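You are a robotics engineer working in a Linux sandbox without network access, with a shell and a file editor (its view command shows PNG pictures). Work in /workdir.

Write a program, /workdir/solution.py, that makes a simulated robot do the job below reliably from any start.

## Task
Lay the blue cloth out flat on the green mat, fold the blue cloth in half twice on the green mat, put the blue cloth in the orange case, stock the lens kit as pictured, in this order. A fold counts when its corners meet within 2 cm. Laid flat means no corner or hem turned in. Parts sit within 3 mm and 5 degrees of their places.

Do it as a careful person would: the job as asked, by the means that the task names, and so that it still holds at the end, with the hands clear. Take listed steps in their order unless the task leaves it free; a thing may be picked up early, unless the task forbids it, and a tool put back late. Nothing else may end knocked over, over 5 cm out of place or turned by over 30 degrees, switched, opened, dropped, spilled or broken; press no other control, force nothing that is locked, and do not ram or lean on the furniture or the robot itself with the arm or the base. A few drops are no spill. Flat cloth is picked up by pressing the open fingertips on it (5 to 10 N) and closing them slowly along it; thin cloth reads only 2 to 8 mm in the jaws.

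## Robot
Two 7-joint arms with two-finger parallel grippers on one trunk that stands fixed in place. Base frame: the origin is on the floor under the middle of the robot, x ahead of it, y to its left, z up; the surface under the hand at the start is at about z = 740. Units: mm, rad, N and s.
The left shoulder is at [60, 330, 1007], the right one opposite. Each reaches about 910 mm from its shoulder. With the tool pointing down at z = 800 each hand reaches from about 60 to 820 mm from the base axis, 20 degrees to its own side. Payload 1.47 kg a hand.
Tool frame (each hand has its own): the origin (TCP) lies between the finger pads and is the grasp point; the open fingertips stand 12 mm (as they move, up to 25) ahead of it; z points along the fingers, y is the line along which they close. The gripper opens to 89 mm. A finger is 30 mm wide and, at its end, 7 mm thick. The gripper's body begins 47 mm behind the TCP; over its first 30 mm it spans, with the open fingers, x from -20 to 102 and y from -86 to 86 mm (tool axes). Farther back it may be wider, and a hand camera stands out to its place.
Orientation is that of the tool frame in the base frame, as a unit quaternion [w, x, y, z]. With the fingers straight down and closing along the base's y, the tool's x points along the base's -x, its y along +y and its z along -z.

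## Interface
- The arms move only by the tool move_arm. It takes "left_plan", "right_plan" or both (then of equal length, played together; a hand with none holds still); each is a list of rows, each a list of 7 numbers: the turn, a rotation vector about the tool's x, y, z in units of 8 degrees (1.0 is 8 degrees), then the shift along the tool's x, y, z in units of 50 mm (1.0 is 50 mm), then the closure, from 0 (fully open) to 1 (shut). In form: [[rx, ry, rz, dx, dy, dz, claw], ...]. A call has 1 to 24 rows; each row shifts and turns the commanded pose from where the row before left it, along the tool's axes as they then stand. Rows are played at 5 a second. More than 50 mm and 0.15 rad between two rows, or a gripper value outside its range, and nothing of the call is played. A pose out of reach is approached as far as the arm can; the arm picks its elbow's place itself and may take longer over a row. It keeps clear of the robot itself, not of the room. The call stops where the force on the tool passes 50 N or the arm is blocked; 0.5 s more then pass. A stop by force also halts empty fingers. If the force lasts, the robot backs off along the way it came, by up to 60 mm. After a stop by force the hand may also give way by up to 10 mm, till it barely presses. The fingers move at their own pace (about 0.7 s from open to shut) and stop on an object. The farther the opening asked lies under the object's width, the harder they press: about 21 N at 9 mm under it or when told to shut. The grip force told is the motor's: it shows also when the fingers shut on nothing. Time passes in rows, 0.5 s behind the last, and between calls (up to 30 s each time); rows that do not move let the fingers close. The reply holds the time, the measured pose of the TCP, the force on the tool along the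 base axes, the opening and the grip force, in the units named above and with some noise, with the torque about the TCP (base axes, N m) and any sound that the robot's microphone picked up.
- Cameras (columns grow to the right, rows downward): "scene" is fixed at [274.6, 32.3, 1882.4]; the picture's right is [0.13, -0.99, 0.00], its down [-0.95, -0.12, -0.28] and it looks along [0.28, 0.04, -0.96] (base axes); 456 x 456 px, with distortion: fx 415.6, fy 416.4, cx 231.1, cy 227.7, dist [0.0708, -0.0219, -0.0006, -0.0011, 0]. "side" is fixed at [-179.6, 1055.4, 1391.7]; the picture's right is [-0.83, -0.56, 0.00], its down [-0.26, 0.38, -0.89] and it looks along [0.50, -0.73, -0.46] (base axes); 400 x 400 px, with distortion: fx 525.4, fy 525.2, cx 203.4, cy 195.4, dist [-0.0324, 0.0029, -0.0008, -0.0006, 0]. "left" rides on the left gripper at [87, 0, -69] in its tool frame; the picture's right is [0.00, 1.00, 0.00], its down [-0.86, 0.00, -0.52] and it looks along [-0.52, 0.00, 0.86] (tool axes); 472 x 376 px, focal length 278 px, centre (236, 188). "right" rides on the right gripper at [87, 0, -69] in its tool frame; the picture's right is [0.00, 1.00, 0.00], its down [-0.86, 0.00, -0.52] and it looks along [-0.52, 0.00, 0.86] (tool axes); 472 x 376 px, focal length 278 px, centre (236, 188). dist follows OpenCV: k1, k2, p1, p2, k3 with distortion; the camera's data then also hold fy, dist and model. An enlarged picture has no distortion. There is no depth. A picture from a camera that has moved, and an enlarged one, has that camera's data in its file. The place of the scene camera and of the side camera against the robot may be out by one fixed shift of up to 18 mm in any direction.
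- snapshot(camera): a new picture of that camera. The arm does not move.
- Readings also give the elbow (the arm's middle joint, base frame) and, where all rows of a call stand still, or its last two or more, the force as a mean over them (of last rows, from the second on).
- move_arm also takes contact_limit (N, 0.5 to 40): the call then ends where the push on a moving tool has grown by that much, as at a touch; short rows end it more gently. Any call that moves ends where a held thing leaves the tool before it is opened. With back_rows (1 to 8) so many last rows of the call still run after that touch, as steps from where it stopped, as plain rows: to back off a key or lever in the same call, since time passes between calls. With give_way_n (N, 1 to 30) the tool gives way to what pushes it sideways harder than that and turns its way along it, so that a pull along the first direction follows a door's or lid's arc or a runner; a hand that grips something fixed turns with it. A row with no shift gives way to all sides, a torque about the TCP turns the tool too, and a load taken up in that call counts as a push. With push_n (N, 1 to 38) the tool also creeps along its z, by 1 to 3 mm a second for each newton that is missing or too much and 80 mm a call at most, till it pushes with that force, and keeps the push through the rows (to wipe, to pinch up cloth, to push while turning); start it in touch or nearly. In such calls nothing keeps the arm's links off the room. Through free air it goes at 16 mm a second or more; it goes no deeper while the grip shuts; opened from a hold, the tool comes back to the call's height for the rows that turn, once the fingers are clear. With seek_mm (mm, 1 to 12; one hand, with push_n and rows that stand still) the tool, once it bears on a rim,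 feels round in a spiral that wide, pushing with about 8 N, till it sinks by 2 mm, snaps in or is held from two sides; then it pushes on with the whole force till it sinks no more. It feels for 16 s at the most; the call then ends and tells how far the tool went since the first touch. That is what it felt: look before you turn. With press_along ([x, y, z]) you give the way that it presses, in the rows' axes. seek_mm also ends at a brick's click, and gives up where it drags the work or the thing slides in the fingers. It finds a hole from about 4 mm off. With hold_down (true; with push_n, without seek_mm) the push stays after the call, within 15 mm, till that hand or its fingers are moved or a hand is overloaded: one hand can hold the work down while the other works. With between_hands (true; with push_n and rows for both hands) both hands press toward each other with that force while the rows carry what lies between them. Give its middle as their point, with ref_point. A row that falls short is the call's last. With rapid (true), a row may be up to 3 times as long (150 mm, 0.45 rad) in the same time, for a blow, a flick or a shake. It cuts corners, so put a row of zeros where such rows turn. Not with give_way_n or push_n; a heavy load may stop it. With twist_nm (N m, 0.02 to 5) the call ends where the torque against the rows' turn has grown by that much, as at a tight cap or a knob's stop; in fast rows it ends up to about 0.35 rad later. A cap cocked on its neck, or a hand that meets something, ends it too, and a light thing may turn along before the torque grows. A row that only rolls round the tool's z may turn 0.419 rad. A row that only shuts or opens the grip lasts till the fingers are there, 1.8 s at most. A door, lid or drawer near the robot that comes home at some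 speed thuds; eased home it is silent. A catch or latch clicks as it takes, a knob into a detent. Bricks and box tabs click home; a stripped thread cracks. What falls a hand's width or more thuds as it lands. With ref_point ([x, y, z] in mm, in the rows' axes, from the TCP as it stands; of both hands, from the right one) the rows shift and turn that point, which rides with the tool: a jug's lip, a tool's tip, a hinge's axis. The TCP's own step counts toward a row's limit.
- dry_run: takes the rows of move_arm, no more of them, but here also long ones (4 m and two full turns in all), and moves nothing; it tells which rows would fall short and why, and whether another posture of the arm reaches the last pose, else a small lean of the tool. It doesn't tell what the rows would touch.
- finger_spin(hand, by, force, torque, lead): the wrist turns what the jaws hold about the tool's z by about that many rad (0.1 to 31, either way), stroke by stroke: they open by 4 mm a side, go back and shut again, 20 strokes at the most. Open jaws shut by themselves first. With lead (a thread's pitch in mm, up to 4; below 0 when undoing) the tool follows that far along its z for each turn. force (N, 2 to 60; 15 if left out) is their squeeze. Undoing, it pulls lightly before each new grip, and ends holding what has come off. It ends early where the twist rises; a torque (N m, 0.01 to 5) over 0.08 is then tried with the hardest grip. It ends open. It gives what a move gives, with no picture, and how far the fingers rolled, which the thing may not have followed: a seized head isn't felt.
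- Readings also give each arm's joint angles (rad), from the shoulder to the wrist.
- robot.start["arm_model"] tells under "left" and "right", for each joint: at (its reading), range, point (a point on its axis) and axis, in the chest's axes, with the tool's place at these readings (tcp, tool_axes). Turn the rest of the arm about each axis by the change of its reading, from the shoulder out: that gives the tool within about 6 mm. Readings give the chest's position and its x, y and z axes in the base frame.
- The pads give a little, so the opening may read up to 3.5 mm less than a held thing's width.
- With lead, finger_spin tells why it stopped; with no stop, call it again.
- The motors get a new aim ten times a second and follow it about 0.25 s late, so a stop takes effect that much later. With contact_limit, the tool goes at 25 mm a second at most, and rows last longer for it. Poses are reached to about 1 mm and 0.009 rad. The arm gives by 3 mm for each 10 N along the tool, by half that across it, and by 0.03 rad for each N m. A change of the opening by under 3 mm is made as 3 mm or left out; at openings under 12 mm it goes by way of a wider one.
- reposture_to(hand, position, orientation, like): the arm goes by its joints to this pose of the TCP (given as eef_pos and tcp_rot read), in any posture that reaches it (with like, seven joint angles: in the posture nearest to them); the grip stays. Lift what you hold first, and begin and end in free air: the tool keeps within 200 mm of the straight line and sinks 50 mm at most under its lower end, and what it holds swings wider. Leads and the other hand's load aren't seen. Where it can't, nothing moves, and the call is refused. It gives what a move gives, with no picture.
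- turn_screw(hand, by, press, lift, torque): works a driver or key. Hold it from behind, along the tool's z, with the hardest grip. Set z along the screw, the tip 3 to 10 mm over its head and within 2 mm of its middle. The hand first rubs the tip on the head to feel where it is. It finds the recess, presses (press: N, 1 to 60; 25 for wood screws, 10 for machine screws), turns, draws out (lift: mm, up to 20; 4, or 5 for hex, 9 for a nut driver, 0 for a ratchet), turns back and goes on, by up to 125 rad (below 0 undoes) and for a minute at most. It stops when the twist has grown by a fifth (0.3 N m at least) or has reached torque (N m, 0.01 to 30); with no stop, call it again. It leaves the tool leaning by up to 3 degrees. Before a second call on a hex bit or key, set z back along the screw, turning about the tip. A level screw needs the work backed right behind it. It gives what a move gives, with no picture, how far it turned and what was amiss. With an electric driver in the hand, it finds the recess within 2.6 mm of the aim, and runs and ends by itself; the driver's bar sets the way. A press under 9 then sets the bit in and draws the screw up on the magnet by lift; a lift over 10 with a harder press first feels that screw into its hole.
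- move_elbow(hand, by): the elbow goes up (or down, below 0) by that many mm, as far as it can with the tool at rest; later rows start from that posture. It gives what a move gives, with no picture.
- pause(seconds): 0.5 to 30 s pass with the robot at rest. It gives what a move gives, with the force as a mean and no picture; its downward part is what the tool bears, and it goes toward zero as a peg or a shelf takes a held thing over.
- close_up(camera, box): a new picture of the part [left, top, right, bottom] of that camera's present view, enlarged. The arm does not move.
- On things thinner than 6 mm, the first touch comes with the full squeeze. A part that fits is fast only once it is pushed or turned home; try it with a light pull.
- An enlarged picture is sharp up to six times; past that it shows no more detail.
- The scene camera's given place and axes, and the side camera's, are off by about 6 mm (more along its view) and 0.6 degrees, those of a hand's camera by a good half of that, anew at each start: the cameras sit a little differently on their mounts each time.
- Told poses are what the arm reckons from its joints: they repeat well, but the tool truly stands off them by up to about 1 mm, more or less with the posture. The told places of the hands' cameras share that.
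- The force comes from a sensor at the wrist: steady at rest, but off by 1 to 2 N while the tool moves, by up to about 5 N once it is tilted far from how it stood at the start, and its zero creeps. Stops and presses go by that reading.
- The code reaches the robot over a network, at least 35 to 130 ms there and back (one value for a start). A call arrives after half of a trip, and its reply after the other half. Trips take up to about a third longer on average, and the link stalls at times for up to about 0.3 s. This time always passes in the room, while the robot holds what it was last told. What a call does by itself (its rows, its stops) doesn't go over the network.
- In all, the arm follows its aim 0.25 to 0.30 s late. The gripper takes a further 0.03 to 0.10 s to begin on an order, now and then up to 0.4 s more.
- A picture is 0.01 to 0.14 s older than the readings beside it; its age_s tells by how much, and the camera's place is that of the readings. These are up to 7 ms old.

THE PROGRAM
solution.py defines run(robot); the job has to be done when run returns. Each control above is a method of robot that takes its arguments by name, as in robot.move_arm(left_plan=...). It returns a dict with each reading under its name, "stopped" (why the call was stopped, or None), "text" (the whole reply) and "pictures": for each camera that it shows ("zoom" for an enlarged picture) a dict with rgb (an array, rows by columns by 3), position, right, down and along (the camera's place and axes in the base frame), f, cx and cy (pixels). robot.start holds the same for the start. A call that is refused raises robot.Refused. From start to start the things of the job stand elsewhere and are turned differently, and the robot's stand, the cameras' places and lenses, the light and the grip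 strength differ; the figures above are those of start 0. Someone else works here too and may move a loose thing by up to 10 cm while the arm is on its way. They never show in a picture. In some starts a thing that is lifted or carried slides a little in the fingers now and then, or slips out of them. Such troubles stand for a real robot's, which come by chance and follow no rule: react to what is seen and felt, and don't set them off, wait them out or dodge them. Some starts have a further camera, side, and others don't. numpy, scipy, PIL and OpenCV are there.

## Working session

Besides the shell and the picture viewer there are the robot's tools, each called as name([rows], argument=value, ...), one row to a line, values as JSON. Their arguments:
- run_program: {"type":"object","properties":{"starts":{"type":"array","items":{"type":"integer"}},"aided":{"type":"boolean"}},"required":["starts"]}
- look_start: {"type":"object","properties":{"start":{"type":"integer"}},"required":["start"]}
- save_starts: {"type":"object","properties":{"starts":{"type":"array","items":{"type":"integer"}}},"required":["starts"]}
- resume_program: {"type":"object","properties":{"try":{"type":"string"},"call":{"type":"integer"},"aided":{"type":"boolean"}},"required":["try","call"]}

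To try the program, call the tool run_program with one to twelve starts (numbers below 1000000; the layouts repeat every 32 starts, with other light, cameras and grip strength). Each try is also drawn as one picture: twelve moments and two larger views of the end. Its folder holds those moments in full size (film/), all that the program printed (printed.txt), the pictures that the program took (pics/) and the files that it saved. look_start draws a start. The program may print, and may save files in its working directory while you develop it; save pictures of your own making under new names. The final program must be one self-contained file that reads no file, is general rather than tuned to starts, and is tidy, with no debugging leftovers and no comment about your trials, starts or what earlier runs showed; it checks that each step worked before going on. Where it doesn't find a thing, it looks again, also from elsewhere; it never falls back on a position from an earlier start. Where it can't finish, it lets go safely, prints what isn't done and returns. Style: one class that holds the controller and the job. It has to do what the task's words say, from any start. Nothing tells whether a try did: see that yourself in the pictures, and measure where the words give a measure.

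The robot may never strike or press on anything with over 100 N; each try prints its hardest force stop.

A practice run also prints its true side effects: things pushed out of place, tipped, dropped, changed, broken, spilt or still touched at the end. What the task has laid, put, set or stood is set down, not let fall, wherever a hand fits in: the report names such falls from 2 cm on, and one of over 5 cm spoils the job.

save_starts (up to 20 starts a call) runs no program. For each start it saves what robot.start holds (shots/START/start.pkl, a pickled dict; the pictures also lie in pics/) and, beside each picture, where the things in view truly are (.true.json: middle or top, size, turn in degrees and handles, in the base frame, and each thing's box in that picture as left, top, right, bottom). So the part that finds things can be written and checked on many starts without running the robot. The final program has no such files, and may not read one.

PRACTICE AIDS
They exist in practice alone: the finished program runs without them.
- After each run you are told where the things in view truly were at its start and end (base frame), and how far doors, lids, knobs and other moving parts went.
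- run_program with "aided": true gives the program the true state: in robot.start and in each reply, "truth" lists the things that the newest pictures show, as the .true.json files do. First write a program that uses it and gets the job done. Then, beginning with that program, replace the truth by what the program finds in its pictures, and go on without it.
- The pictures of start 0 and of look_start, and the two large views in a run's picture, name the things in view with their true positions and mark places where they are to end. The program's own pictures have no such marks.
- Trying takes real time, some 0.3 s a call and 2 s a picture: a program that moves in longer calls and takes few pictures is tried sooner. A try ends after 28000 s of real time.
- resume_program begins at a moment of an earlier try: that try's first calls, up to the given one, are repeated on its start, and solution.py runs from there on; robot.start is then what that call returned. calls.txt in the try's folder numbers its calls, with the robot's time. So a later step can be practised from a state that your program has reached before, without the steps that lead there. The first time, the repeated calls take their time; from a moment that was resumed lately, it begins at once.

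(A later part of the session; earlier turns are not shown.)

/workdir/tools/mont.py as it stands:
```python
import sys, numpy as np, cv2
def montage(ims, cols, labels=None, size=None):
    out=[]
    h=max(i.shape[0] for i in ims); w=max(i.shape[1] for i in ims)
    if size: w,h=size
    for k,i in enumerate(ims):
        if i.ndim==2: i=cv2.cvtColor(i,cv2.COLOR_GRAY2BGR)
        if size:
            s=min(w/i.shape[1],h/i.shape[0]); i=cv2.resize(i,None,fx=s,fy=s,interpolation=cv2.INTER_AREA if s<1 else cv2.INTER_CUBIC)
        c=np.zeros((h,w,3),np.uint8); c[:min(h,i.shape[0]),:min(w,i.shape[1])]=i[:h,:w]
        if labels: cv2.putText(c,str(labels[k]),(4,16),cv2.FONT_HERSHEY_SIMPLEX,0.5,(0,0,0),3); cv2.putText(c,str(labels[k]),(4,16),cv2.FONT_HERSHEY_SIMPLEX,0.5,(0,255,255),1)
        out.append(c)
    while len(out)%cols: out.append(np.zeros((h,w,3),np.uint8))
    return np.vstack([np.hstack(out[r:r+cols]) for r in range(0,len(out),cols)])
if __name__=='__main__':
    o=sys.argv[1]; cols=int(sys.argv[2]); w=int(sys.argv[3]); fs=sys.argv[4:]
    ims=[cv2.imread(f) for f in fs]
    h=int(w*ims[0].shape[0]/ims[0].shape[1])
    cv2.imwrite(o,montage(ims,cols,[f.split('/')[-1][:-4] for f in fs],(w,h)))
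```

```bash
cd /workdir && cat src/i_fold.py src/f_look.py
```

```text
    # ------------------------------------------------------------------------------ folding

    def toe_pose(self, ahead, side, height):
        """The pose at the brink for the open right hand, leaning toward the table, with its lower fingertip at that place."""
        forward, up = self.TOE_SPAN / 2 * heading(self.TOE_LEAN)
        return rolled_pose(self.brink.at(ahead + forward, side), height + up, 0, self.TOE_LEAN, -90)

    def feel_brink(self):
        """Find the table's front edge with a fingertip."""
        side = 15 - CLOTH_SIDE / 2
        self.opening["right"] = self.TOE_SPAN
        self.park("left")
        self.move(step=30, right=self.way_to("right", self.toe_pose(-35, side, -26)))
        goal = self.toe_pose(20, side, -26)
        if not self.feel("right", goal, 2.5, step=4):
            raise Trouble("the fingertip did not meet the table's edge")
        self.brink = Frame(self.brink.at(18 + self.pose("right")[0] - goal[0], 0), 0)
        self.move(step=30, right=[self.toe_pose(-25, side, height) for height in (-26, 130)])

    def clamp_overhang(self, side):
        """Slip the right hand's lower finger under the cloth that overhangs the brink, and shut the upper one on it."""
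        self.opening["right"] = self.TOE_SPAN
        self.move(right=self.way_to("right", self.toe_pose(-35, side, 10)))
        self.move(step=10, right=[self.toe_pose(ahead, side, -30) for ahead in (-35, -2)])
        self.move(step=5, right=[self.toe_pose(-2, side, -5), self.toe_pose(1, side, 3)])
        rows = []
        for opening in np.linspace(self.TOE_SPAN, 0, 11)[1:]:
            self.opening["right"] = opening
            rows.append(self.row("right", shift=(0, self.TOE_SPAN / 20, 0)))
        self.play({"right": rows + [self.row("right")] * 3})
        self.check_hold("right")

    def scoop(self, hand, edge, inward, depth, tilt=0):
        """Take an edge of the cloth: one finger presses that far inside it, and the other sweeps the edge up to it."""
        span = depth + 10
        yaw = nearest(bearing(inward) + 90, 0, 180)
        pose = tip_pose(edge + (depth - span / 2) * inward, 0, yaw, tilt, 4 * np.sign(heading(yaw + 90) @ inward))
        self.pinch(span, 25, span / 2 * inward, **{hand: pose})

    def fold_once(self, cloth):
        """Lift the flat cloth by its middle line, and lay it down with one end of its hems over the table's edge."""
        square, sides, poses = cloth.frame(self.work.angle), {hand: 128 * left for hand, left in SIDE.items()}, {}
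        self.opening.update({hand: FULL_OPENING for hand in HANDS})
        self.move(**{hand: self.way_to(hand, self.reaching(hand, square.at(0, side), 150, square.angle + 90))
                     for hand, side in sides.items()})
        for hand, side in sides.items():
            below = self.cloth_below(hand)
            far, near = (below.edge(square, 0, sign, side - 8 * SIDE[hand]) for sign in (FAR, NEAR))
            hem = below.edge(square, 1, SIDE[hand], 0)
            if abs(far + near) > 30 or abs(hem - side) > 40:
                raise Trouble("the cloth does not lie where it did")
            middle = (far + near) / 2 if abs(far - near - CLOTH_SIDE) < 8 else 0
            poses[hand] = self.reaching(hand, square.at(middle, hem - 22 * SIDE[hand]), 0, square.angle + 90)
        self.pinch(**poses)
        sides = {hand: left * dist(*map(tip_of, poses.values())) / 2 for hand, left in SIDE.items()}
        self.move(step=20, **{hand: self.raised(hand, 150) for hand in HANDS})
        self.carry(self.brink, sides, [(-25, 160, 0), (-25, 75, 0)], 25)
        self.carry(self.strip_place(self.brink), sides, [(60, 70, 20), (102, 52, 30), (134, 18, 32)], 15)
        self.cloth_place = self.brink.at(80, 0)
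        self.slip_off(*HANDS)

    def measure_strip(self, cloth):
        """The middle of the once folded cloth's crease, and how far its ends lie from there."""
        rough = cloth.frame(self.SLANT)
        self.move(left=self.way_to("left", tip_pose(rough.at(50, 0), 150, rough.angle)))
        below = self.cloth_below("left")
        crease = [rough.at(below.edge(rough, 0, FAR, side), side) for side in (-90, 90)]
        strip = Frame(np.mean(crease, 0), bearing(crease[1] - crease[0]) - 90)
        right, left = (below.edge(strip, 1, sign, -100) for sign in (-1, 1))
        if abs(left - right - CLOTH_SIDE) > 14 or dist(strip.at(-CLOTH_SIDE / 4, 0), rough.centre) > 25:
            raise Trouble("the cloth does not lie where it did")
        strip = Frame(strip.at(0, (left + right) / 2), strip.angle)
        return strip, (right - left) / 2, below.edge(strip, 1, -1, -25)

    def fold_again(self, cloth):
        """Take the folded cloth's right end by both its corners, and turn it over onto the left end."""
        strip, hem_end, crease_end = self.measure_strip(cloth)
        overhang, side = self.brink.local(strip.at(-CLOTH_SIDE / 2, hem_end))
        self.note(strip, hem_end, crease_end, overhang)
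        if not -42 < overhang < -13:
            raise Trouble("the corner does not lie just over the table's edge")
        self.move(left=self.way_to("left", self.reaching("left", strip.at(30, -60), 190, strip.angle)))
        self.clamp_overhang(side + 9)
        tilt = self.lean_for("left", strip.angle, strip.at(-20, crease_end), strip.at(-20, -crease_end))[0]
        self.scoop("left", strip.at(-20, crease_end), strip.left, 30, tilt)
        corner, crease = strip.local(self.brink.at(1, side + 9)), np.array([-20, crease_end + 30])
        facing = next((facing for facing in (strip.angle, 0, 10) if reach_margin(
            "right", rolled_pose(strip.at(*corner * [1, -1]), 14, facing, self.TOE_LEAN, 90)) > 20), 20)
        # The share of the way, the height, the right wrist's roll and the left hand's lean. The top half is laid
        # a little too far, because towing draws it back.
        stations = [(0.02, 25, -75, 0), (0.16, 65, -40, 0), (0.32, 90, -15, 5), (0.5, 100, 0, 10),
                    (0.68, 85, 20, 20), (0.85, 55, 55, 28), (0.99, 28, 80, 30), (1.04, 14, 90, 30)]
        self.move(step=15,
                  right=[rolled_pose(strip.at(*corner * [1, 1 - 2 * share] - [3 * share, 0]), height, share * facing, self.TOE_LEAN, turn)
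                         for share, height, turn, _ in stations],
                  left=[tip_pose(strip.at(*crease * [1, 1 - 2 * share]), height, strip.angle, tilt, -lean)
                        for share, height, _, lean in stations])
        self.check_hold(*HANDS)
        self.cloth_place, self.spine_side = strip.at(-CLOTH_SIDE / 4, CLOTH_SIDE / 4), strip.angle - 90
        self.slip_off(*HANDS)

    def put_in_case(self, cloth):
        """Tow the folded cloth by its closed corner over the case's rim and down into its compartment.

        Pulled along that diagonal, all four layers trail alike and their corners stay together.
        """
        piece = cloth.frame(self.spine_side)

        def poses(corner, tilt):
            return [tip_pose(place.centre, height, place.angle + 90, tilt) for place, height in self.course(corner)]

        corner = Frame(piece.at(CLOTH_SIDE / 4, CLOTH_SIDE / 4), piece.angle + 45)
        tilt = next((tilt for tilt in range(0, 40, 4) if min(reach_margin("right", pose) for pose in poses(corner, tilt)) > 25), 40)
        self.park("left")
        self.move(right=self.way_to("right", tip_pose(piece.at(20, 20), 130, corner.angle + 90, tilt)))
        below = self.cloth_below("right")
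        if dist(below.frame(piece.angle).centre, piece.centre) > 15:
            raise Trouble("the cloth does not lie where it did")
        corner = Frame(piece.at(below.edge(piece, 0, FAR, 40), below.edge(piece, 1, 1, 40)), corner.angle)
        self.scoop("right", corner.centre, -corner.ahead, self.BITE, tilt)
        self.move(step=16, right=poses(corner, tilt)[1:])
        self.check_hold("right")
        self.cloth_place = self.compartment().centre
        self.slip_off("right")

    def lies_on_mat(self, cloth):
        x, y = cloth.outline.T
        return x.min() > self.front + 3 and y.max() < self.left_edge - 3 and self.case.outside(cloth.outline, *CASE_HALF).min() > 0

    def lies_in_case(self, cloth):
        return self.compartment().outside(cloth.outline, 99, 99).max() < 0

    def pack_cloth(self):
        """Look at the cloth and take it one step further, till it lies folded in the case."""
        folds, setbacks = 0, 0
        for _ in range(self.goes):
            cloth = self.look_at_cloth()
            if folds and not cloth.is_folded(folds):
                folds = folds - 1 if cloth.is_folded(folds - 1) else 0
            if folds == 2 and self.lies_in_case(cloth):
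                return
            if setbacks > 1 or folds == 2 and self.case.outside(cloth.outline, *CASE_HALF).min() < 0:
                folds = 0
            try:
                if folds == 2:
                    self.put_in_case(cloth)
                elif folds == 1:
                    folds = 2
                    self.fold_again(cloth)
                elif cloth.is_folded(0) and self.lies_on_mat(cloth) and setbacks < 2:
                    folds = 1
                    self.fold_once(cloth)
                else:
                    self.open_cloth(cloth, afresh=setbacks > 1)
                setbacks = 0
            except Trouble as trouble:
                self.tell(f"Handling the cloth: {trouble}.")
                setbacks += 1
            self.put_cloth_down()
        raise Trouble("the cloth did not get folded and into the case")

    # ------------------------------------------------------------------------------ the whole job

    def prepare(self):
        """Get to know the cameras and the table, and clear the room that the cloth needs."""
        for hand in HANDS:
            self.take_easy_posture(hand)
        for hand in HANDS:
            self.calibrate(hand)
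        cloth = self.survey()
        self.cloth_place, self.work, self.brink = cloth.centre, self.choose_work_place(), self.choose_brink()
        self.make_room(cloth)
        self.feel_brink()

    def run(self):
        self.prepare()
        self.pack_cloth()
        self.stock()
    # ------------------------------------------------------------------------------ looking

    def calibrate(self, hand):
        """Find how a hand's camera sits and how it sees colours."""
        for x, y in ((560, 200), (520, 80), (600, 280), (500, 260)):
            self.move(**{hand: self.way_to(hand, tip_pose((x, SIDE[hand] * y), 230, 0, 45))})
            picture = self.shoot(hand)
            self.cameras[hand] = find_mount(picture), find_green(picture)
            if all(found is not None for found in self.cameras[hand]):
                return self.park(hand)
        raise Trouble(f"the {hand} camera does not show the fingers and the mat")

    def shoot(self, hand, box=None):
        """A picture from a hand's camera, or a part of it enlarged, once the arm has come to rest."""
        self.act("pause", seconds=0.5)
        if box is None:
            return self.act("snapshot", camera=hand)["pictures"][hand]
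        return self.act("close_up", camera=hand, box=[int(v) for v in box])["pictures"]["zoom"]

    def picture(self, hand, box=None):
        return View(self.shoot(hand, box), *self.cameras[hand])

    def zoom(self, hand, point, height):
        """An enlarged picture of a point that high above the table."""
        lens = self.robot.start["pictures"][hand]
        half, size = np.array([75, 60]), np.array(lens["rgb"].shape[1::-1])
        ray = (([*point, TABLE + height] - self.pose(hand)[:3]) @ self.axes(hand) - CAMERA_IN_TOOL) @ CAMERA_AXES
        middle = np.clip(size / 2 + lens["f"] * ray[:2] / ray[2], half, size - half)
        return self.picture(hand, [*(middle - half), *(middle + half)])

    def look_down(self, hand, point, height, yaw):
        """A picture of the table round a point, from above it or from as near as the arm gets."""
        self.opening[hand] = FULL_OPENING
        if self.wound_up(hand):
            self.park(hand)
        back = unit(SHOULDER[hand][:2] - point)
        for retreat in range(0, 400, 20):
            pose = camera_pose(point + retreat * back, height, yaw, 19 + np.degrees(np.arctan2(retreat, height)))
            if reach_margin(hand, pose) > 25:
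                break
        self.move(within=80, **{hand: self.way_to(hand, pose)})
        return self.picture(hand, [84, 0, 388, 242])

    def look_from(self, hand, eye, height, point):
        """A picture of a point of the table, with the hand's camera that high above `eye`."""
        self.opening[hand] = FULL_OPENING
        tilt = 22 + np.degrees(np.arctan2(dist(eye, point), height))
        self.move(**{hand: self.way_to(hand, camera_pose(eye, height, bearing(point - eye), tilt))})
        return self.picture(hand)

    def overview(self, hand, y):
        """A picture of the table's whole depth round that y."""
        self.opening[hand] = FULL_OPENING
        self.move(within=80, **{hand: self.way_to(hand, camera_pose((440, y), 560, 0, 33))})
        return self.picture(hand)

    def search(self, name, find, sure, views=()):
        """Look over the table from one place after another till `find` is sure of a thing."""
        area = (self.front + 200, (self.right_edge + self.left_edge) / 2), (260, (self.left_edge - self.right_edge) / 2 + 80)
        finds, places = [find(view, *area) for view in views], [-230, 20, -520, -110, -370]
        while not finds or max(score for _, score in finds) < sure:
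            if not places:
                raise Trouble(f"the {name} is not to be seen")
            finds.append(find(self.overview("right", places.pop(0)), *area))
        return max(finds, key=lambda found: found[1])[0]

    def search_case(self, views=()):
        self.case = self.search("case", find_case, 1.5, views)

    def search_part(self, part, views=()):
        self.parts[part] = self.search(part.name, lambda view, *area: find_part(view, part, *area), 0.98, views)

    def survey(self):
        """Find the mat, what stands on it, and the cloth."""
        views = [self.overview("left", 330)]
        self.park("left")
        views += [self.overview("right", y) for y in (-60, -400)]
        plans = [view.plan((560, 0), (320, 760), step=2) for view in views]
        plan, green = plans[0], np.any([plan.match(GREEN) > 0.5 for plan in plans], 0)
        mat = next(iter(plan.patches(green, 100000)), None)
        if mat is None:
            raise Trouble("the mat is not to be seen")
        rows, columns = mat[mat.any(1)], mat[:, mat.any(0)]
        self.front, self.right_edge = plan.world([np.median(rows.argmax(1)), np.percentile(columns.argmax(0), 25)])
        self.left_edge = plan.world([0, len(mat) - 1 - np.percentile(columns[::-1].argmax(0), 25)])[1]
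        blue = np.any([plan.match(BLUE) > 0.5 for plan in plans], 0)
        taken = cv2.morphologyEx((plan.inside(self.mat(0)) & ~green & ~blue).astype(np.uint8), cv2.MORPH_OPEN, np.ones((31, 31)))
        self.search_case(views)
        self.obstacles = np.vstack([plan.points(cv2.morphologyEx(taken, cv2.MORPH_GRADIENT, np.ones((2, 2))))[::4],
                                    border(self.case.corners(*CASE_HALF), 20)])
        for part in PARTS:
            self.search_part(part, views)
        return self.see_cloth(views[0], (600, 270), (320, 420))

    def mat(self, margin):
        """The corners of the mat's near part, moved inward by a margin."""
        x, y = (self.front + margin, self.front + 600), (self.right_edge + margin, self.left_edge - margin)
        return np.array([(x[0], y[0]), (x[1], y[0]), (x[1], y[1]), (x[0], y[1])])

    def see_cloth(self, view, middle, half):
        plan = view.plan(middle, half)
        plan.seen &= plan.inside(self.mat(0) + [[-500, 10], [0, 10], [0, 500], [-500, 500]]) | plan.inside(self.case.corners(*CASE_HALF))
        return Cloth(plan)

    # ------------------------------------------------------------------------------ planning

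    def choose_work_place(self):
        """Where on the mat the flat cloth is to lie: clear of other things, and in reach of both hands."""
        options = []
        for angle in range(-40, 1, 5):
            half = CLOTH_SIDE / 2 * np.abs(heading(angle)).sum()
            for x in self.front + half + np.array([25, 50, 75]):
                for y in np.arange(self.left_edge - half - 40, -50, -15):
                    frame = Frame(np.array([x, y]), angle)
                    room = frame.outside(self.obstacles, CLOTH_SIDE / 2, CLOTH_SIDE / 2).min() - 45
                    if room < -30:
                        break
                    lean, reach = self.lean_for("right", angle + 90, frame.at(135, -132), frame.at(-120, -132))
                    reach = min(reach, self.lean_for("left", angle + 90, frame.at(135, 132))[1], 25)
                    score = (reach - 0.1 * lean - 0.15 * abs(angle) + min(room, 0.05 * room, 3) + 0.05 * (x - half)
                             - 0.05 * abs(y - 160) - 0.15 * max(y + 290 - self.left_edge, 0))
                    options.append((score, frame))
        if not options:
            raise Trouble("there is no room for the cloth on the mat")
        return max(options, key=lambda option: option[0])[1]

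    def strip_place(self, brink):
        """The middle of the hems of the once folded cloth, which lies so that one corner overhangs the brink."""
        return Frame(brink.at(-CLOTH_SIDE / 2 * heading(self.SLANT)[1] - self.OVERHANG, 0), self.SLANT)

    def choose_brink(self):
        """The place on the table's front edge at which the cloth is folded."""
        def merit(brink):
            strip, y = self.strip_place(brink), brink.centre[1]
            room = Frame(strip.at(CLOTH_SIDE / 4, 0), strip.angle).outside(self.obstacles, CLOTH_SIDE / 4, CLOTH_SIDE / 2).min()
            return min(room, 30) - 0.1 * abs(y - 85) - 0.2 * max(self.compartment().at(-200, 0)[1] - y, 0)

        return max((Frame(np.array([self.front - 10, y]), 0) for y in np.arange(self.left_edge - 170, 20, -10)), key=merit)

    def compartment(self):
        return Frame(self.case.at(COMPARTMENT, 0), nearest(self.case.angle, -90, 90))

    def course(self, corner):
        """The places and heights through which the fingers tow the folded cloth by a corner into the case."""
        floor = self.compartment()
        goal = Frame(floor.centre, np.clip(bearing(floor.centre - corner.at(-150, 0)), floor.angle + 40, floor.angle + 50))
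        places = trailing(Frame(corner.at(-self.BITE, 0), corner.angle), Frame(goal.at(-10, 0), goal.angle))
        course = [(place, min(25 + 12 * index, self.high)) for index, place in enumerate(places)]
        return course + [(Frame(goal.at(ahead - self.BITE, 0), goal.angle), height) for ahead, height in self.ending]

    def out_of_the_way(self, points, cloth):
        """How far points lie outside the room that the cloth and the hands on it will take."""
        strip = self.strip_place(self.brink)
        course = self.course(Frame(strip.at(CLOTH_SIDE / 2, 0), strip.angle - 45))
        towed = [Frame(place.at(self.BITE - 106, 0), place.angle + 45).outside(points, 75, 75) - 33 for place, _ in course]
        return np.min([Frame(self.work.at(-170, 165), self.work.angle).outside(points, 400, 400), *towed,
                       Frame(self.brink.at(70, 175), 0).outside(points, 200, 380), gaps(points, cloth.outline) - 130], 0)
```

run_program(starts=[0,2,7,8], aided=true)

```text
start 0: the program ran to its end; ended at 476 s after 189 calls; force stops 0; side effects: none; picture: runs/081_start0/film.png
truly, at the start (base frame, mm): blue cloth middle [642.0, 220.0, 762.0], its own corners [[654.0, 307.0, 742.0], [592.0, 231.0, 741.0], [580.0, 141.0, 741.0], [684.0, 220.0, 741.0]], 19% lying open; green mat top [675.0, 55.0, 740.0], turned 90.0 degrees; orange case top [632.0, -132.0, 744.0], turned 87.0 degrees; lens kit case middle [629.0, -170.0, 754.0], turned -93.0 degrees; lens fluid bottle middle [407.0, -216.0, 778.0], turned -12.0 degrees; swab tube middle [437.0, -364.0, 781.0], turned 64.0 degrees; tissue pot middle [460.0, -151.0, 763.0], turned -72.0 degrees; pen torch middle [444.0, -263.0, 772.0], turned -169.0 degrees; pocket microscope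 middle [520.0, -369.0, 764.0], turned -96.0 degrees; leaflet middle [883.0, -145.0, 873.0], turned -87.0 degrees; guide frame middle [585.0, -670.0, 745.0], turned -94.0 degrees
truly, at the end (base frame, mm): blue cloth middle [661.0, 186.0, 750.0], its own corners [[601.0, 101.0, 756.0], [552.0, 276.0, 743.0], [650.0, 325.0, 747.0], [683.0, 61.0, 740.0]], 36% lying open; green mat top [675.0, 55.0, 740.0], turned 90.0 degrees; orange case top [632.0, -132.0, 744.0], turned 87.0 degrees; lens kit case middle [629.0, -170.0, 754.0], turned -93.0 degrees; lens fluid bottle middle [407.0, -216.0, 778.0], turned -12.0 degrees; swab tube middle [437.0, -364.0, 781.0], turned 64.0 degrees; tissue pot middle [460.0, -151.0, 763.0], turned -72.0 degrees; pen torch middle [444.0, -263.0, 772.0], turned -169.0 degrees; pocket microscope middle [520.0, -369.0, 764.0], turned -96.0 degrees; burnt lens middle [735.0, 690.0, 755.0], turned 90.0 degrees; lens coaster middle [735.0, 690.0, 743.0], turned -90.0 degrees
e e 19 D l141 [35] D l154 20 D l235 32 D l306 A s328 a42 A s204 ! 46 D l202 24 D l246 ! e 33 D l259 A s232 a29 A s219 ! Trouble('stopped in row 1 (left hand): the arm was blocked (arm near the other arm); the commanded pose is now the measured one') 1233s

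start 2: the program ran to its end; ended at 459 s after 202 calls; force stops 0; side effects: none; picture: runs/081_start2/film.png
truly, at the start (base frame, mm): blue cloth middle [650.0, 222.0, 756.0], its own corners [[658.0, 323.0, 746.0], [609.0, 248.0, 745.0], [552.0, 143.0, 741.0], [714.0, 196.0, 741.0]], 26% lying open; green mat top [725.0, 55.0, 740.0], turned 90.0 degrees; orange case top [708.0, -130.0, 744.0], turned 85.0 degrees; lens kit case middle [705.0, -169.0, 754.0], turned -95.0 degrees; lens fluid bottle middle [546.0, -146.0, 778.0], turned -130.0 degrees; swab tube middle [529.0, -282.0, 781.0], turned -174.0 degrees; tissue pot middle [451.0, -170.0, 763.0], turned -98.0 degrees; pen torch middle [557.0, 79.0, 772.0], turned 45.0 degrees; pocket microscope middle [477.0, 42.0, 764.0], turned -80.0 degrees
truly, at the end (base frame, mm): blue cloth middle [627.0, 408.0, 756.0], its own corners [[590.0, 266.0, 741.0], [597.0, 353.0, 762.0], [712.0, 412.0, 742.0], [690.0, 405.0, 741.0]], 23% lying open; green mat top [725.0, 55.0, 740.0], turned 90.0 degrees; orange case top [708.0, -130.0, 744.0], turned 85.0 degrees; lens kit case middle [705.0, -169.0, 754.0], turned -95.0 degrees; lens fluid bottle middle [638.0, -379.0, 778.0], turned -156.0 degrees; swab tube middle [529.0, -282.0, 781.0], turned -174.0 degrees; tissue pot middle [451.0, -170.0, 763.0], turned -98.0 degrees; pen torch middle [559.0, -370.0, 772.0], turned 2.0 degrees; pocket microscope middle [480.0, -359.0, 764.0], turned -126.0 degrees; burnt lens middle [785.0, 690.0, 755.0], turned 90.0 degrees; lens coaster middle [785.0, 690.0, 743.0], turned -90.0 degrees
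e e m m m 26 D l202 26 D l208 24 D l207 25 D l198 [42] D l190 24 D l207 [45] D l184 26 D l160 Trouble('the cloth did not get folded and into the case') 1063s

start 7: the program ran to its end; ended at 838 s after 321 calls; force stops 1, the hardest at 50 N; side effects: none; picture: runs/081_start7/film.png
truly, at the start (base frame, mm): blue cloth middle [741.0, 313.0, 760.0], its own corners [[676.0, 399.0, 741.0], [698.0, 289.0, 741.0], [721.0, 180.0, 741.0], [765.0, 347.0, 741.0]], 24% lying open; green mat top [775.0, 105.0, 740.0], turned 90.0 degrees; orange case top [735.0, -340.0, 744.0], turned -94.0 degrees; lens kit case middle [738.0, -301.0, 754.0], turned 86.0 degrees; lens fluid bottle middle [572.0, -157.0, 778.0], turned -170.0 degrees; swab tube middle [508.0, -32.0, 781.0], turned -102.0 degrees; tissue pot middle [720.0, -107.0, 763.0], turned 33.0 degrees; pen torch middle [496.0, -235.0, 772.0], turned -123.0 degrees; pocket microscope middle [548.0, -332.0, 764.0], turned 32.0 degrees; guide frame middle [685.0, -620.0, 745.0], turned -94.0 degrees
truly, at the end (base frame, mm): blue cloth middle [679.0, 224.0, 756.0], its own corners [[635.0, 157.0, 758.0], [688.0, 290.0, 740.0], [716.0, 301.0, 766.0], [686.0, 61.0, 748.0]], 26% lying open; green mat top [775.0, 105.0, 740.0], turned 90.0 degrees; orange case top [735.0, -340.0, 744.0], turned -94.0 degrees; lens kit case middle [738.0, -301.0, 754.0], turned 86.0 degrees; lens fluid bottle middle [492.0, -188.0, 778.0], turned -120.0 degrees; swab tube middle [503.0, -297.0, 781.0], turned -171.0 degrees; tissue pot middle [492.0, -348.0, 763.0], turned 23.0 degrees; pen torch middle [496.0, -235.0, 772.0], turned -123.0 degrees; pocket microscope middle [548.0, -332.0, 764.0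], turned 32.0 degrees
e e m m m 24 D l251 A s203 a42 A s263 a31 A s204 a73 78 T 84 g 98 F ! e [18] D l261 A s216 a33 A s177 a27 A s238 a20 A s276 e a42 A s197 55 D l292 A s295 ! 27 D l202 23 D l219 33 D l221 Trouble('the cloth did not get folded and into the case') 2084s

start 8: the program ran to its end; ended at 663 s after 266 calls; force stops 0; side effects: none; picture: runs/081_start8/film.png
truly, at the start (base frame, mm): blue cloth middle [614.0, 302.0, 763.0], its own corners [[580.0, 386.0, 746.0], [586.0, 288.0, 741.0], [628.0, 192.0, 741.0], [672.0, 336.0, 742.0]], 20% lying open; green mat top [675.0, 105.0, 740.0], turned 90.0 degrees; orange case top [621.0, -122.0, 744.0], turned 14.0 degrees; lens kit case middle [584.0, -131.0, 754.0], turned -166.0 degrees; lens fluid bottle middle [507.0, 131.0, 778.0], turned 107.0 degrees; swab tube middle [502.0, -338.0, 781.0], turned 110.0 degrees; tissue pot middle [665.0, 73.0, 763.0], turned 145.0 degrees; pen torch middle [391.0, -272.0, 772.0], turned 51.0 degrees; pocket microscope middle [564.0, 107.0, 764.0], turned 151.0 degrees
truly, at the end (base frame, mm): blue cloth middle [595.0, 375.0, 753.0], its own corners [[581.0, 318.0, 752.0], [608.0, 428.0, 764.0], [509.0, 347.0, 756.0], [583.0, 247.0, 755.0]], 28% lying open; green mat top [675.0, 105.0, 740.0], turned 90.0 degrees; orange case top [621.0, -122.0, 744.0], turned 14.0 degrees; lens kit case middle [584.0, -131.0, 754.0], turned -166.0 degrees; lens fluid bottle middle [630.0, -309.0, 778.0], turned 83.0 degrees; swab tube middle [502.0, -338.0, 781.0], turned 110.0 degrees; tissue pot middle [561.0, -309.0, 763.0], turned 114.0 degrees; pen torch middle [391.0, -272.0, 772.0], turned 51.0 degrees; pocket microscope middle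 [421.0, -329.0, 764.0], turned 111.0 degrees; burnt lens middle [735.0, 740.0, 755.0], turned 90.0 degrees; lens coaster middle [735.0, 740.0, 743.0], turned -90.0 degrees
e e m m m 20 D l232 33 D l266 A s241 a37 A ! 21 D l184 [12] D l208 25 D l168 [38] D l240 A s236 a55 A s223 a67 A s285 a37 ! 41 D l205 28 D l199 Trouble('the cloth did not get folded and into the case') 1623s
```

```bash
cd /workdir && cat tools/v.sh tools/pm.sh tools/lg.sh; ls runs/081_start2 | head -50; grep -n "## " runs/081_start2/log.txt | head -60
```

```text
#!/bin/bash
# v.sh cols width nper [regex] [run]: montage of dev pictures of the last run
cd /workdir; N=${5:-$(ls runs | tail -1 | cut -d_ -f1)}
python3 - "$N" "$@" <<'P'
import sys,glob,re; sys.path.insert(0,'tools')
from mont import *
N,cols,w,per=sys.argv[1],*map(int,sys.argv[2:5]); pat=sys.argv[5] if len(sys.argv)>5 else ''
ims=[];L=[]
for d in sorted(glob.glob(f'runs/{N}_*'),key=lambda d:int(re.findall(r'start(\d+)',d)[0])):
    fs=[f for f in sorted(glob.glob(d+'/v[0-9]*.jpg')) if re.search(pat,f)]
    if not fs and pat: continue
    if per>0: fs=fs[:per]
    if per<0: fs=fs[per:]
    for f in fs: ims.append(cv2.imread(f)); L.append(d.split('_')[-1][5:]+':'+f.split('/')[-1][4:-4])
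    for k in range(abs(per)-len(fs)): ims.append(np.zeros((9,9,3),np.uint8)); L.append('')
cv2.imwrite('view/a.png',montage(ims,cols,L,(w,w)))
P
#!/bin/bash
# pm.sh cols width regex [last n]: montage of the last pictures of the last run folder
cd /workdir; python3 - "$@" <<'P'
import sys,glob,re; sys.path.insert(0,'tools')
from mont import *
d=sorted(glob.glob('runs/*'))[-1]
cols,w,pat=int(sys.argv[1]),int(sys.argv[2]),sys.argv[3]; n=int(sys.argv[4]) if len(sys.argv)>4 else 99
fs=[f for f in sorted(glob.glob(d+'/pics/*.png')) if re.search(pat,f.split('/')[-1]) and not f.split('/')[-1].startswith('000')][-n:]
cv2.imwrite('view/a.png',montage([cv2.imread(f) for f in fs],cols,[f.split('/')[-1] for f in fs],(w,int(w*.8))))
P
#!/bin/bash
cd /workdir; cat $(ls -d runs/* | tail -1)/log.txt | grep -v -E "snapshot|close_up|touch_down|^work" | cut -c1-${1:-130}
calls.txt
film
film.png
kept.pkl
log.txt
pics
printed.txt
solution.py
v01_20_survey.jpg
v02_70_look_at_clot.jpg
v03_81_unfurl.jpg
v04_87_look_at_clot.jpg
v05_98_unfurl.jpg
v06_104_look_at_clot.jpg
v07_115_unfurl.jpg
v08_121_look_at_clot.jpg
v09_132_unfurl.jpg
v10_138_look_at_clot.jpg
v11_149_unfurl.jpg
v12_155_look_at_clot.jpg
v13_166_unfurl.jpg
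v14_172_look_at_clot.jpg
v15_183_unfurl.jpg
v16_189_look_at_clot.jpg
v17_200_unfurl.jpg
1:## take_easy_posture
3:## take_easy_posture
25:## stand
38:## stand
51:## stand
64:## LOOK open 0.26 gaps [89, 117, 119, 138, 170, 208] sides [170.0, 206.0] gap 77 area 0.24 [] top 61.0
65:## draw_out
76:## note length 202.2 3.1
82:## LOOK open 0.26 gaps [40, 52, 130, 161, 164, 194] sides [251.0, 133.0] gap 63 area 0.26 [] top 47.0
83:## draw_out
94:## note length 209.0 6.5
100:## LOOK open 0.24 gaps [36, 63, 64, 146, 192, 200] sides [114.0, 252.0] gap 40 area 0.22 [] top 48.0
101:## draw_out
112:## note length 207.5 2.4
118:## LOOK open 0.25 gaps [25, 121, 124, 134, 228, 232] sides [111.0, 260.0] gap 47 area 0.24 [] top 45.0
119:## draw_out
130:## note length 198.4 3.1
136:## LOOK open 0.24 gaps [38, 42, 177, 181, 193, 197] sides [124.0, 255.0] gap 64 area 0.23 [] top 49.0
137:## corners [[-53, 61, 1], [-17, 63, 15], [-44, -132, 6], [-7, -114, 16]] Frame(centre=array([626.4, 348.4]), angle=-19.155728675005683) case [-471.7 -103.5]
138:## draw_out
149:## note length 190.4 5.1
155:## LOOK open 0.24 gaps [46, 60, 103, 147, 148, 193] sides [114.0, 231.0] gap 45 area 0.22 [] top 62.0
156:## draw_out
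167:## note length 207.1 2.0
173:## LOOK open 0.24 gaps [24, 45, 127, 129, 172, 173] sides [109.0, 261.0] gap 44 area 0.22 [] top 48.0
174:## draw_out
185:## note length 184.2 2.4
191:## LOOK open 0.26 gaps [56, 104, 111, 120, 147, 188] sides [139.0, 241.0] gap 64 area 0.24 [] top 46.0
192:## draw_out
203:## note length 160.8 3.1
```

```bash
cd /workdir && cat src_077/h_cloth.py | sed -n '/laying flat/,$p'; cat src_077/b_cloth.py
```

```text
    # ------------------------------------------------------------------------------ laying flat

    def take_anywhere(self, hand, cloth):
        """Pinch the cloth, at its likeliest corner if the hand can get at that."""
        grips = [(corner.doubt, corner.point + 30 * corner.inward, corner.inward) for corner in cloth.corners]
        grips += [(20 + depth / 10, point + depth * inward, inward)
                  for depth in (30, 60) for point, inward in map(cloth.along_outline, cloth.outline[::45])]
        choices = []
        for doubt, point, inward in grips:
            yaw = nearest(bearing(inward) + 90, azimuth(hand, point), 180)
            tilt, margin = self.lean_for(hand, yaw, point)
            if margin > 10 and self.can_pinch(point):
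                choices.append((doubt + self.chance.uniform(0, 1), tip_pose(point, 0, yaw, tilt)))
        if not choices:
            raise Trouble("the cloth is out of reach")
        self.pinch(clear=60, **{hand: min(choices, key=lambda choice: choice[0])[1]})
        self.move(step=35, **{hand: self.raised(hand, 110)})

    def draw_out(self, cloth):
        """Hang the cloth from the left hand by a corner, and lay it out in a line, lowest corner first."""
        work = self.work
        self.park("right")
        self.take_anywhere("left", cloth)
        end = min(225, self.left_edge - 55 - work.centre[1])
        stations = [(end - 265, 300), (end - 395, 430), (end - 375, 375), (end - 245, 300), (end, 30)]
        way = [self.reaching("left", work.at(-20, side), height, work.angle) for side, height in stations]
        self.move(step=35, left=way[:2])
        self.check_hold("left")
        self.move(step=25, left=way[2:])
        self.check_hold("left")

    def take_side_edge(self):
        """Pinch the drawn-out cloth with the right hand half-way along an edge of its trailing corner.

        Stretched between that point and the opposite corner, the cloth lets two neighbouring
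        corners hang free. Returns the distance between the hands, or None if no edge lies free.
        """
        work, held = self.work, tip_of(self.pose("left"))[:2]
        cloth = self.see_cloth(self.look_from("right", work.at(-60, -150), 330, work.at(-20, -50)), work.at(-20, -20), 250)
        tips = [corner for corner in cloth.corners if dist(corner.point, held) > 270 and corner.doubt < 5]
        if tips:
            tip = max(tips, key=lambda corner: dist(corner.point, held) - 15 * corner.doubt)
            across, spots = perp(unit(held - tip.point)), []
            for way in (1, -1):
                run = cloth.hem_length(tip.point, way)
                point, inward = cloth.along_outline(tip.point, way * np.clip(run - 15, 100, 150))
                point = point + 26 * inward
                spots.append((min(run, 170) + abs((point - tip.point) @ across) - 400 * cloth.creased(point, 35), point))
            point = max(spots, key=lambda spot: spot[0])[1]
        else:
            point, inward = cloth.along_outline(max(cloth.outline, key=lambda point: dist(point, held)))
            point = point + 28 * inward
        if dist(point, held) < 170 or unit(held - point) @ work.left < 0.7 or not self.can_pinch(point):
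            return None
        yaw = nearest(bearing(held - point), work.angle + 90)
        self.pinch(clear=40, right=tip_pose(point, 0, yaw, max(self.lean_for("right", yaw, point)[0], 15)))
        return dist(point, held)

    def free_hem(self, cloth):
        """The poses for both hands on the best free stretch of hem; None if there is none."""
        good = [corner for corner in cloth.corners if corner.doubt < 3.2]
        options = []
        for corner in good:
            for way, along, inward in ((1, *corner.edges), (-1, *corner.edges[::-1])):
                first, run = (corner.point, along, inward), cloth.hem_length(corner.point, way)
                if run > 190 and corner.doubt < 2.4:
                    point, normal = cloth.along_outline(corner.point, way * min(run - 5, self.hem_span))
                    options.append((2 * corner.doubt + 4 + (300 - run) / 40, way, first, (point, way * perp(normal), normal)))
                for other in good:
                    back, across = other.edges[::-way]
                    span = dist(corner.point, other.point)
                    if 190 < span < CLOTH_SIDE + 15:
                        facing = min(along @ (other.point - corner.point), back @ (corner.point - other.point)) / span
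                        if facing > 0.75:
                            options.append((corner.doubt + other.doubt + 8 * (1 - facing), way, first, (other.point, back, across)))
        for _, way, *ends in sorted(options, key=lambda option: option[0]):
            right, left = ends[::way * NEAR]
            if unit(left[0] - right[0]) @ self.work.left < 0.45:
                continue
            try:
                poses = {"right": self.edge_pose("right", *right), "left": self.edge_pose("left", *left)}
            except Trouble:
                continue
            if dist(right[0], left[0]) < 250 and poses["right"][4] < 20:
                poses["right"] = tip_pose(tip_of(poses["right"]), 0, poses["right"][3], 20)
            return poses
        return None

    def lay_anew(self, cloth):
        """Take the spread cloth by the corners of its free edge, lay it down from the other side and pull it smooth."""
        side, square = self.free_side, cloth.frame(self.work.angle)
        corners = {hand: cloth.farthest(side * square.ahead + left * square.left) for hand, left in SIDE.items()}
        poses = {hand: self.edge_pose(hand, corners[hand], -left * square.left, -side * square.ahead) for hand, left in SIDE.items()}
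        self.pinch(**poses)
        (self.lay_toward if side == NEAR else self.lay_away)(dist(*map(tip_of, poses.values())))
        cloth = self.look_at_cloth()
        if cloth.is_spread():
            self.drag(cloth, self.free_side)

    def open_cloth(self, cloth, afresh):
        """One go at opening the cloth further; `afresh` rules out the grips that only improve on how it lies."""
        self.cloth_place = self.work.centre
        if self.case.outside(cloth.centre, *CASE_HALF) < 20:
            self.park("left")
            return self.take_anywhere("right", cloth)
        if cloth.is_spread() and not afresh:
            if cloth.outline[:, 0].min() < self.front + 5:
                return self.drag(cloth, FAR)
            return self.lay_anew(cloth)
        poses = None if afresh else self.free_hem(cloth)
        if poses:
            self.pinch(**poses)
            return self.lay_away(dist(*map(tip_of, poses.values())))
        self.draw_out(cloth)
        span = self.take_side_edge()
        if span:
            self.lay_away(span, right=-90)


# ---------------------------------------------------------------------------------- the cloth

@dataclass
class Corner:
    """A sharp turn of the cloth's outline, with the two straight runs that leave it."""
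    point: np.ndarray
    edges: np.ndarray
    lengths: np.ndarray
    angle: float
    blunt: float
    clean: float

    @property
    def inward(self):
        return unit(self.edges.sum(0))

    @property
    def doubt(self):
        """Near zero for a true corner that lies flat and free."""
        return (max(abs(self.angle - 92) - 4, 0) / 12 + max(self.blunt - 2.5, 0) / 2
                + max(55 - self.lengths.min(), 0) / 25 + max(65 - self.clean, 0) / 25)


class Cloth:
    """The blue cloth as it shows on a map of the table."""

    def __init__(self, plan):
        self.plan = plan
        r, g, b = np.moveaxis(cv2.GaussianBlur(plan.rgb.astype(np.float32), (0, 0), 0.8 / plan.step) + 2, -1, 0)
        blueness = (b - g) / (b + g)
        blue = (blueness > 0.07) & ((b - r) / (b + r) > 0.15) & plan.seen
        count, labels, stats, _ = cv2.connectedComponentsWithStats(blue.astype(np.uint8))
        if count < 2 or stats[1:, 4].max() * plan.step ** 2 < 1500:
            raise Trouble("the cloth is not in view")
        body = (labels == 1 + np.argmax(stats[1:, 4])).astype(np.uint8)
        contour = max(cv2.findContours(body, cv2.RETR_EXTERNAL, cv2.CHAIN_APPROX_NONE)[0], key=len)
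        self.mask = cv2.drawContours(np.zeros_like(body), [contour], -1, 1, -1)
        self.area = float(self.mask.sum()) * plan.step ** 2
        self.centre = plan.world(np.argwhere(self.mask).mean(0)[::-1])
        self.cut_off = bool((cv2.dilate(self.mask, np.ones((5, 5), np.uint8), borderValue=0).astype(bool)
                             & ~np.pad(plan.seen[1:-1, 1:-1], 1)).any())
        self.outline = self._resample(plan.world(contour[:, 0]))
        self.creases = self._creases(np.log(b), np.log(r))
        self.corners = sorted(self._corners(), key=lambda corner: corner.doubt)

    @staticmethod
    def _resample(points):
        """The outline anticlockwise, one point to the millimetre."""
        points = gaussian_filter1d(points, 1.0, axis=0, mode="wrap")
        if cv2.contourArea(points.astype(np.float32), True) < 0:
            points = points[::-1]
        closed = np.vstack([points, points[:1]])
        run = np.r_[0, np.cumsum(np.linalg.norm(np.diff(closed, axis=0), axis=1))]
        return np.column_stack([np.interp(np.arange(run[-1]), run, closed[:, i]) for i in (0, 1)])

    def _creases(self, *channels):
        """Where shading or a hem shows that the cloth is not one smooth layer."""
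        step = self.plan.step
        inner = (cv2.distanceTransform(self.mask, cv2.DIST_L2, 3) * step > 3.5).astype(np.float32)

        def blur(layer, sigma):
            weight = cv2.GaussianBlur(inner, (0, 0), sigma / step)
            return cv2.GaussianBlur(layer * inner, (0, 0), sigma / step) / np.maximum(weight, 1e-3)

        blue, red = channels
        shade = np.abs(blur(blue, 1.8) - blur(blue, 9.0)) / 0.055
        sheen = np.abs(blur(red - blue, 1.8) - blur(red - blue, 9.0)) / 0.09
        return (np.maximum(shade, sheen) > 1) & (inner > 0)

    def _straight_run(self, index, way):
        """The line along which the outline leaves a point, and how far it keeps to it."""
        points = self.outline[(index + way * np.arange(330)) % len(self.outline)]
        length = 22
        while True:
            part = points[4:length]
            middle = part.mean(0)
            along = np.linalg.svd(part - middle, full_matrices=False)[2][0]
            along *= np.sign(along @ (part[-1] - part[0]))
            ahead = points[length:length + 6]
            if len(ahead) < 6 or np.abs((ahead - middle) @ perp(along)).max() > 2.0 + length / 100:
                return middle, along, length
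            length += 4

    def _corners(self):
        line, span = self.outline, 12
        back, ahead = np.roll(line, span, 0) - line, np.roll(line, -span, 0) - line
        turn = np.degrees(np.arctan2(ahead[:, 0] * back[:, 1] - ahead[:, 1] * back[:, 0], (back * ahead).sum(1))) % 360
        sharpest = np.min([np.roll(turn, k) for k in range(-span, span + 1)], 0)
        creases = self.plan.world(np.argwhere(self.creases)[:, ::-1])
        for index in np.flatnonzero((turn == sharpest) & (turn < 135)):
            (p, a, length_a), (q, b, length_b) = self._straight_run(index, 1), self._straight_run(index, -1)
            angle = np.degrees(np.arccos(np.clip(a @ b, -1, 1)))
            if not 30 < angle < 150:
                continue
            point = p + a * np.linalg.solve(np.column_stack([a, -b]), q - p)[0]
            radii = np.sort(np.linalg.norm(creases - point, axis=1))
            enough = int(25 / self.plan.step ** 2)
            clean = radii[enough] if len(radii) > enough else CLOTH_SIDE
            blunt = np.linalg.norm(line - point, axis=1).min()
            if blunt > 8:
                point = line[index]
            yield Corner(point, np.array([a, b]), np.array([length_a, length_b], float), angle, blunt, clean)

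    def along_outline(self, point, length=0):
        """The outline's point at that distance round from `point`, and the inward normal there."""
        line = self.outline
        index = np.argmin(np.linalg.norm(line - point, axis=1)) + int(length)
        return line[index % len(line)], perp(unit(line[(index + 12) % len(line)] - line[(index - 12) % len(line)]))

    def hem_length(self, point, way):
        """How far the outline runs on from a point without a marked bend."""
        index = np.argmin(np.linalg.norm(self.outline - point, axis=1))
        points = self.outline[(index + way * np.arange(330)) % len(self.outline)]
        for length in range(40, 310, 5):
            chord = unit(points[length] - points[5])
            if (np.abs((points[5:length] - points[5]) @ perp(chord)).max() > 10
                    or unit(points[length + 12] - points[length - 4]) @ chord < 0.88):
                break
        return length

    def creased(self, point, radius):
        """The share of the cloth round a point that is creased."""
        near = cv2.circle(np.zeros_like(self.mask), self.plan.pixels(point).astype(int).tolist(), int(radius / self.plan.step), 1, -1)
        return (self.creases & (near > 0)).sum() / max((self.mask & near).sum(), 1)

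    def box(self):
        """The corners, anticlockwise, of the smallest rectangle round the cloth."""
        corners = cv2.boxPoints(cv2.minAreaRect(self.outline.astype(np.float32))).astype(float)
        return corners if cv2.contourArea(corners.astype(np.float32), True) > 0 else corners[::-1]

    def frame(self, angle):
        """The middle of the cloth's box, facing along the side that is nearest to that angle."""
        box = self.box()
        return Frame(box.mean(0), nearest(bearing(box[1] - box[0]), angle, 90))

    def farthest(self, direction):
        return self.outline[np.argmax(self.outline @ direction)]

    def edge(self, frame, axis, sign, across):
        """Where the outline crosses an axis of a frame on one side, that far off the axis."""
        local = frame.local(self.outline)
        reach = sign * local[np.abs(local[:, 1 - axis] - across) < 14, axis]
        if len(reach) < 10:
            raise Trouble("the cloth does not lie where it did")
        return sign * float(np.median(reach[reach > reach.max() - 10]))

    def is_spread(self):
        return self.area > 0.73 * CLOTH_SIDE ** 2

    def is_folded(self, folds):
        """Whether the cloth fills the rectangle, and no more, that it has when flat or folded that often."""
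        box = self.box()
        sides = np.sort([dist(box[0], box[1]), dist(box[1], box[2])])
        least, most = (((290, 290), (320, 320)), ((138, 285), (165, 315)), ((135, 135), (175, 175)))[folds]
        return (not self.cut_off and (least < sides).all() and (sides < most).all()
                and gaps(border(box, 30), self.outline).max() < (13, 20, 25)[folds])
```

```bash
cd /workdir && tools/v.sh 8 240 16 '' 081 && grep -c . runs/081_start2/log.txt && sed -n 60,100p runs/081_start2/log.txt | cut -c1-200
```

```text
218
66 t116 move<feel_brink<prepare R[417, -48, 151, -90, 0, 33] F[0, 0, 0] w79.9 q[-0.5, -0.7, 1.4, 0.6, 2.0] 
67 t121 move<park<look_at_cloth R[381, -329, 296, 20, 0, 0] F[0, 0, 0] w79.9 q[0.0, -0.5, -0.0, -0.0, -0.3] 
68 t124 move<look_down<look_at_cloth L[588, 205, 459, 0, 19, 0] F[0, 0, 0] w88.7 q[0.1, 0.1, 0.2, -0.1, 0.3] 
70 close_up [[658, 323, 746], [609, 248, 745], [552, 143, 741], [714, 196, 741]] 0.26 801.0
## LOOK open 0.26 gaps [89, 117, 119, 138, 170, 208] sides [170.0, 206.0] gap 77 area 0.24 [] top 61.0
## draw_out
71 t128 move<touch_down<pinch L[633, 256, 59, 4, 0, 0] F[0, 0, 0] w50.0 q[0.0, 0.5, 0.1, -0.1, 0.2] 
72 t131 feel<touch_down<pinch L[634, 255, 9, 4, 0, 0] F[0, 0, 0] w50.0 q[0.1, 0.6, 0.1, -0.1, 0.3] stopped in row 7 (left hand): the force on the tool changed by as much as was asked; the commanded p
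73 t141 pinch<pinch_near<take_anywhere L[636, 253, 6, 4, 1, 0] F[0, -2, 7] w6.1 q[0.1, 0.6, 0.1, -0.1, 0.3] 
74 t143 move<pinch<pinch_near L[634, 255, 19, 4, 0, 0] F[0, 0, 0] w3.1 q[0.1, 0.6, 0.1, -0.1, 0.2] 
75 t144 move<take_anywhere<draw_out L[634, 255, 110, 4, 0, 0] F[0, 0, 0] w3.1 q[0.1, 0.4, 0.1, -0.1, 0.2] 
76 t148 move<draw_out<unfurl L[467, 10, 436, 60, 0, 0] F[0, 0, 0] w3.1 q[0.5, 0.3, 0.3, -0.1, 1.8] 
77 t153 move<draw_out<unfurl L[631, 385, 56, 60, 0, 0] F[0, 0, 0] w3.1 q[-0.0, 0.5, -0.1, 0.0, 0.9] 
78 t154 move<draw_out<unfurl L[646, 419, 27, 60, 0, 0] F[0, 0, 0] w3.1 q[-0.1, 0.6, -0.1, 0.1, 0.9] 
79 t157 move<look_from<unfurl R[488, 55, 225, 68, 39, 0] F[0, 0, 0] w88.7 q[0.5, 0.0, 0.1, 0.8, -1.1] 
81 snapshot [[613, 415, 742], [592, 220, 743], [606, 253, 761], [648, 375, 740]] 0.24 802.0
## note length 202.2 3.1
82 t160 set_jaws<put_cloth_down<pack_cloth L[645, 419, 26, 60, 0, 0] F[0, 0, 0] w64.9 q[-0.1, 0.6, -0.1, 0.1, 0.9] 
83 t161 move<put_cloth_down<pack_cloth L[644, 419, 129, 60, 0, 0] F[0, 0, 0] w64.9 q[-0.1, 0.5, -0.1, 0.0, 0.9] 
84 t164 move<park<look_at_cloth R[379, -330, 296, 20, 0, 0] F[0, 0, 0] w88.7 q[0.0, -0.5, -0.0, -0.0, -0.3] 
85 t167 move<look_down<look_at_cloth L[521, 183, 459, 0, 19, 0] F[0, 0, 0] w88.7 q[0.2, -0.1, 0.1, -0.1, 0.3] 
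87 close_up [[612, 413, 742], [592, 220, 742], [606, 253, 760], [648, 375, 740]] 0.26 787.0
## LOOK open 0.26 gaps [40, 52, 130, 161, 164, 194] sides [251.0, 133.0] gap 63 area 0.26 [] top 47.0
## draw_out
88 t171 move<touch_down<pinch L[623, 267, 61, -14, 0, 0] F[0, 0, 0] w49.6 q[0.1, 0.5, 0.0, -0.0, -0.1] 
89 t175 feel<touch_down<pinch L[620, 264, 2, -14, 0, 0] F[0, 0, 1] w49.6 q[0.1, 0.6, 0.0, -0.0, -0.1] stopped in row 8 (left hand): the force on the tool changed by as much as was asked; the commanded
90 t183 pinch<pinch_near<take_anywhere L[622, 263, 3, -14, 0, 0] F[-1, -2, 7] w8.5 q[0.1, 0.6, 0.0, -0.0, -0.1] 
91 t184 move<pinch<pinch_near L[620, 265, 21, -14, 0, 0] F[0, 0, 0] w7.1 q[0.1, 0.5, 0.0, -0.0, -0.1] 
92 t186 move<take_anywhere<draw_out L[620, 265, 110, -14, 0, 0] F[-1, 0, 0] w7.1 q[0.1, 0.4, 0.0, -0.0, -0.1] 
93 t189 move<draw_out<unfurl L[466, 7, 434, 60, 0, 0] F[0, 1, 0] w6.5 q[0.5, 0.3, 0.2, -0.1, 1.8] 
94 t195 move<draw_out<unfurl L[630, 386, 58, 60, 0, 0] F[0, 0, 0] w6.5 q[-0.0, 0.5, -0.1, 0.1, 0.9] 
95 t196 move<draw_out<unfurl L[645, 419, 27, 60, 0, 0] F[0, 0, 0] w6.5 q[-0.1, 0.6, -0.1, 0.1, 0.8] 
96 t199 move<look_from<unfurl R[488, 56, 225, 68, 39, 0] F[0, 0, 0] w88.7 q[0.6, 0.0, 0.1, 0.8, -1.1] 
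98 snapshot [[589, 213, 744], [664, 393, 768], [639, 409, 776], [620, 356, 740]] 0.23 793.0
## note length 209.0 6.5
99 t201 set_jaws<put_cloth_down<pack_cloth L[645, 419, 26, 60, 0, 0] F[-1, 0, 0] w64.9 q[-0.1, 0.6, -0.1, 0.1, 0.8] 
100 t203 move<put_cloth_down<pack_cloth L[645, 419, 130, 60, 0, 0] F[0, 0, 0] w64.9 q[-0.1, 0.5, -0.1, 0.1, 0.9] 
101 t206 move<park<look_at_cloth R[381, -331, 296, 20, 0, 0] F[0, 0, 0] w88.7 q[0.1, -0.5, -0.1, -0.0, -0.3] 
102 t210 move<look_down<look_at_cloth L[522, 183, 460, 0, 19, 0] F[0, 1, 0] w88.7 q[0.2, -0.1, 0.1, -0.1, 0.4] 
104 close_up [[589, 213, 744], [676, 385, 752], [650, 402, 772], [620, 356, 740]] 0.24 788.0
## LOOK open 0.24 gaps [36, 63, 64, 146, 192, 200] sides [114.0, 252.0] gap 40 area 0.22 [] top 48.0
```

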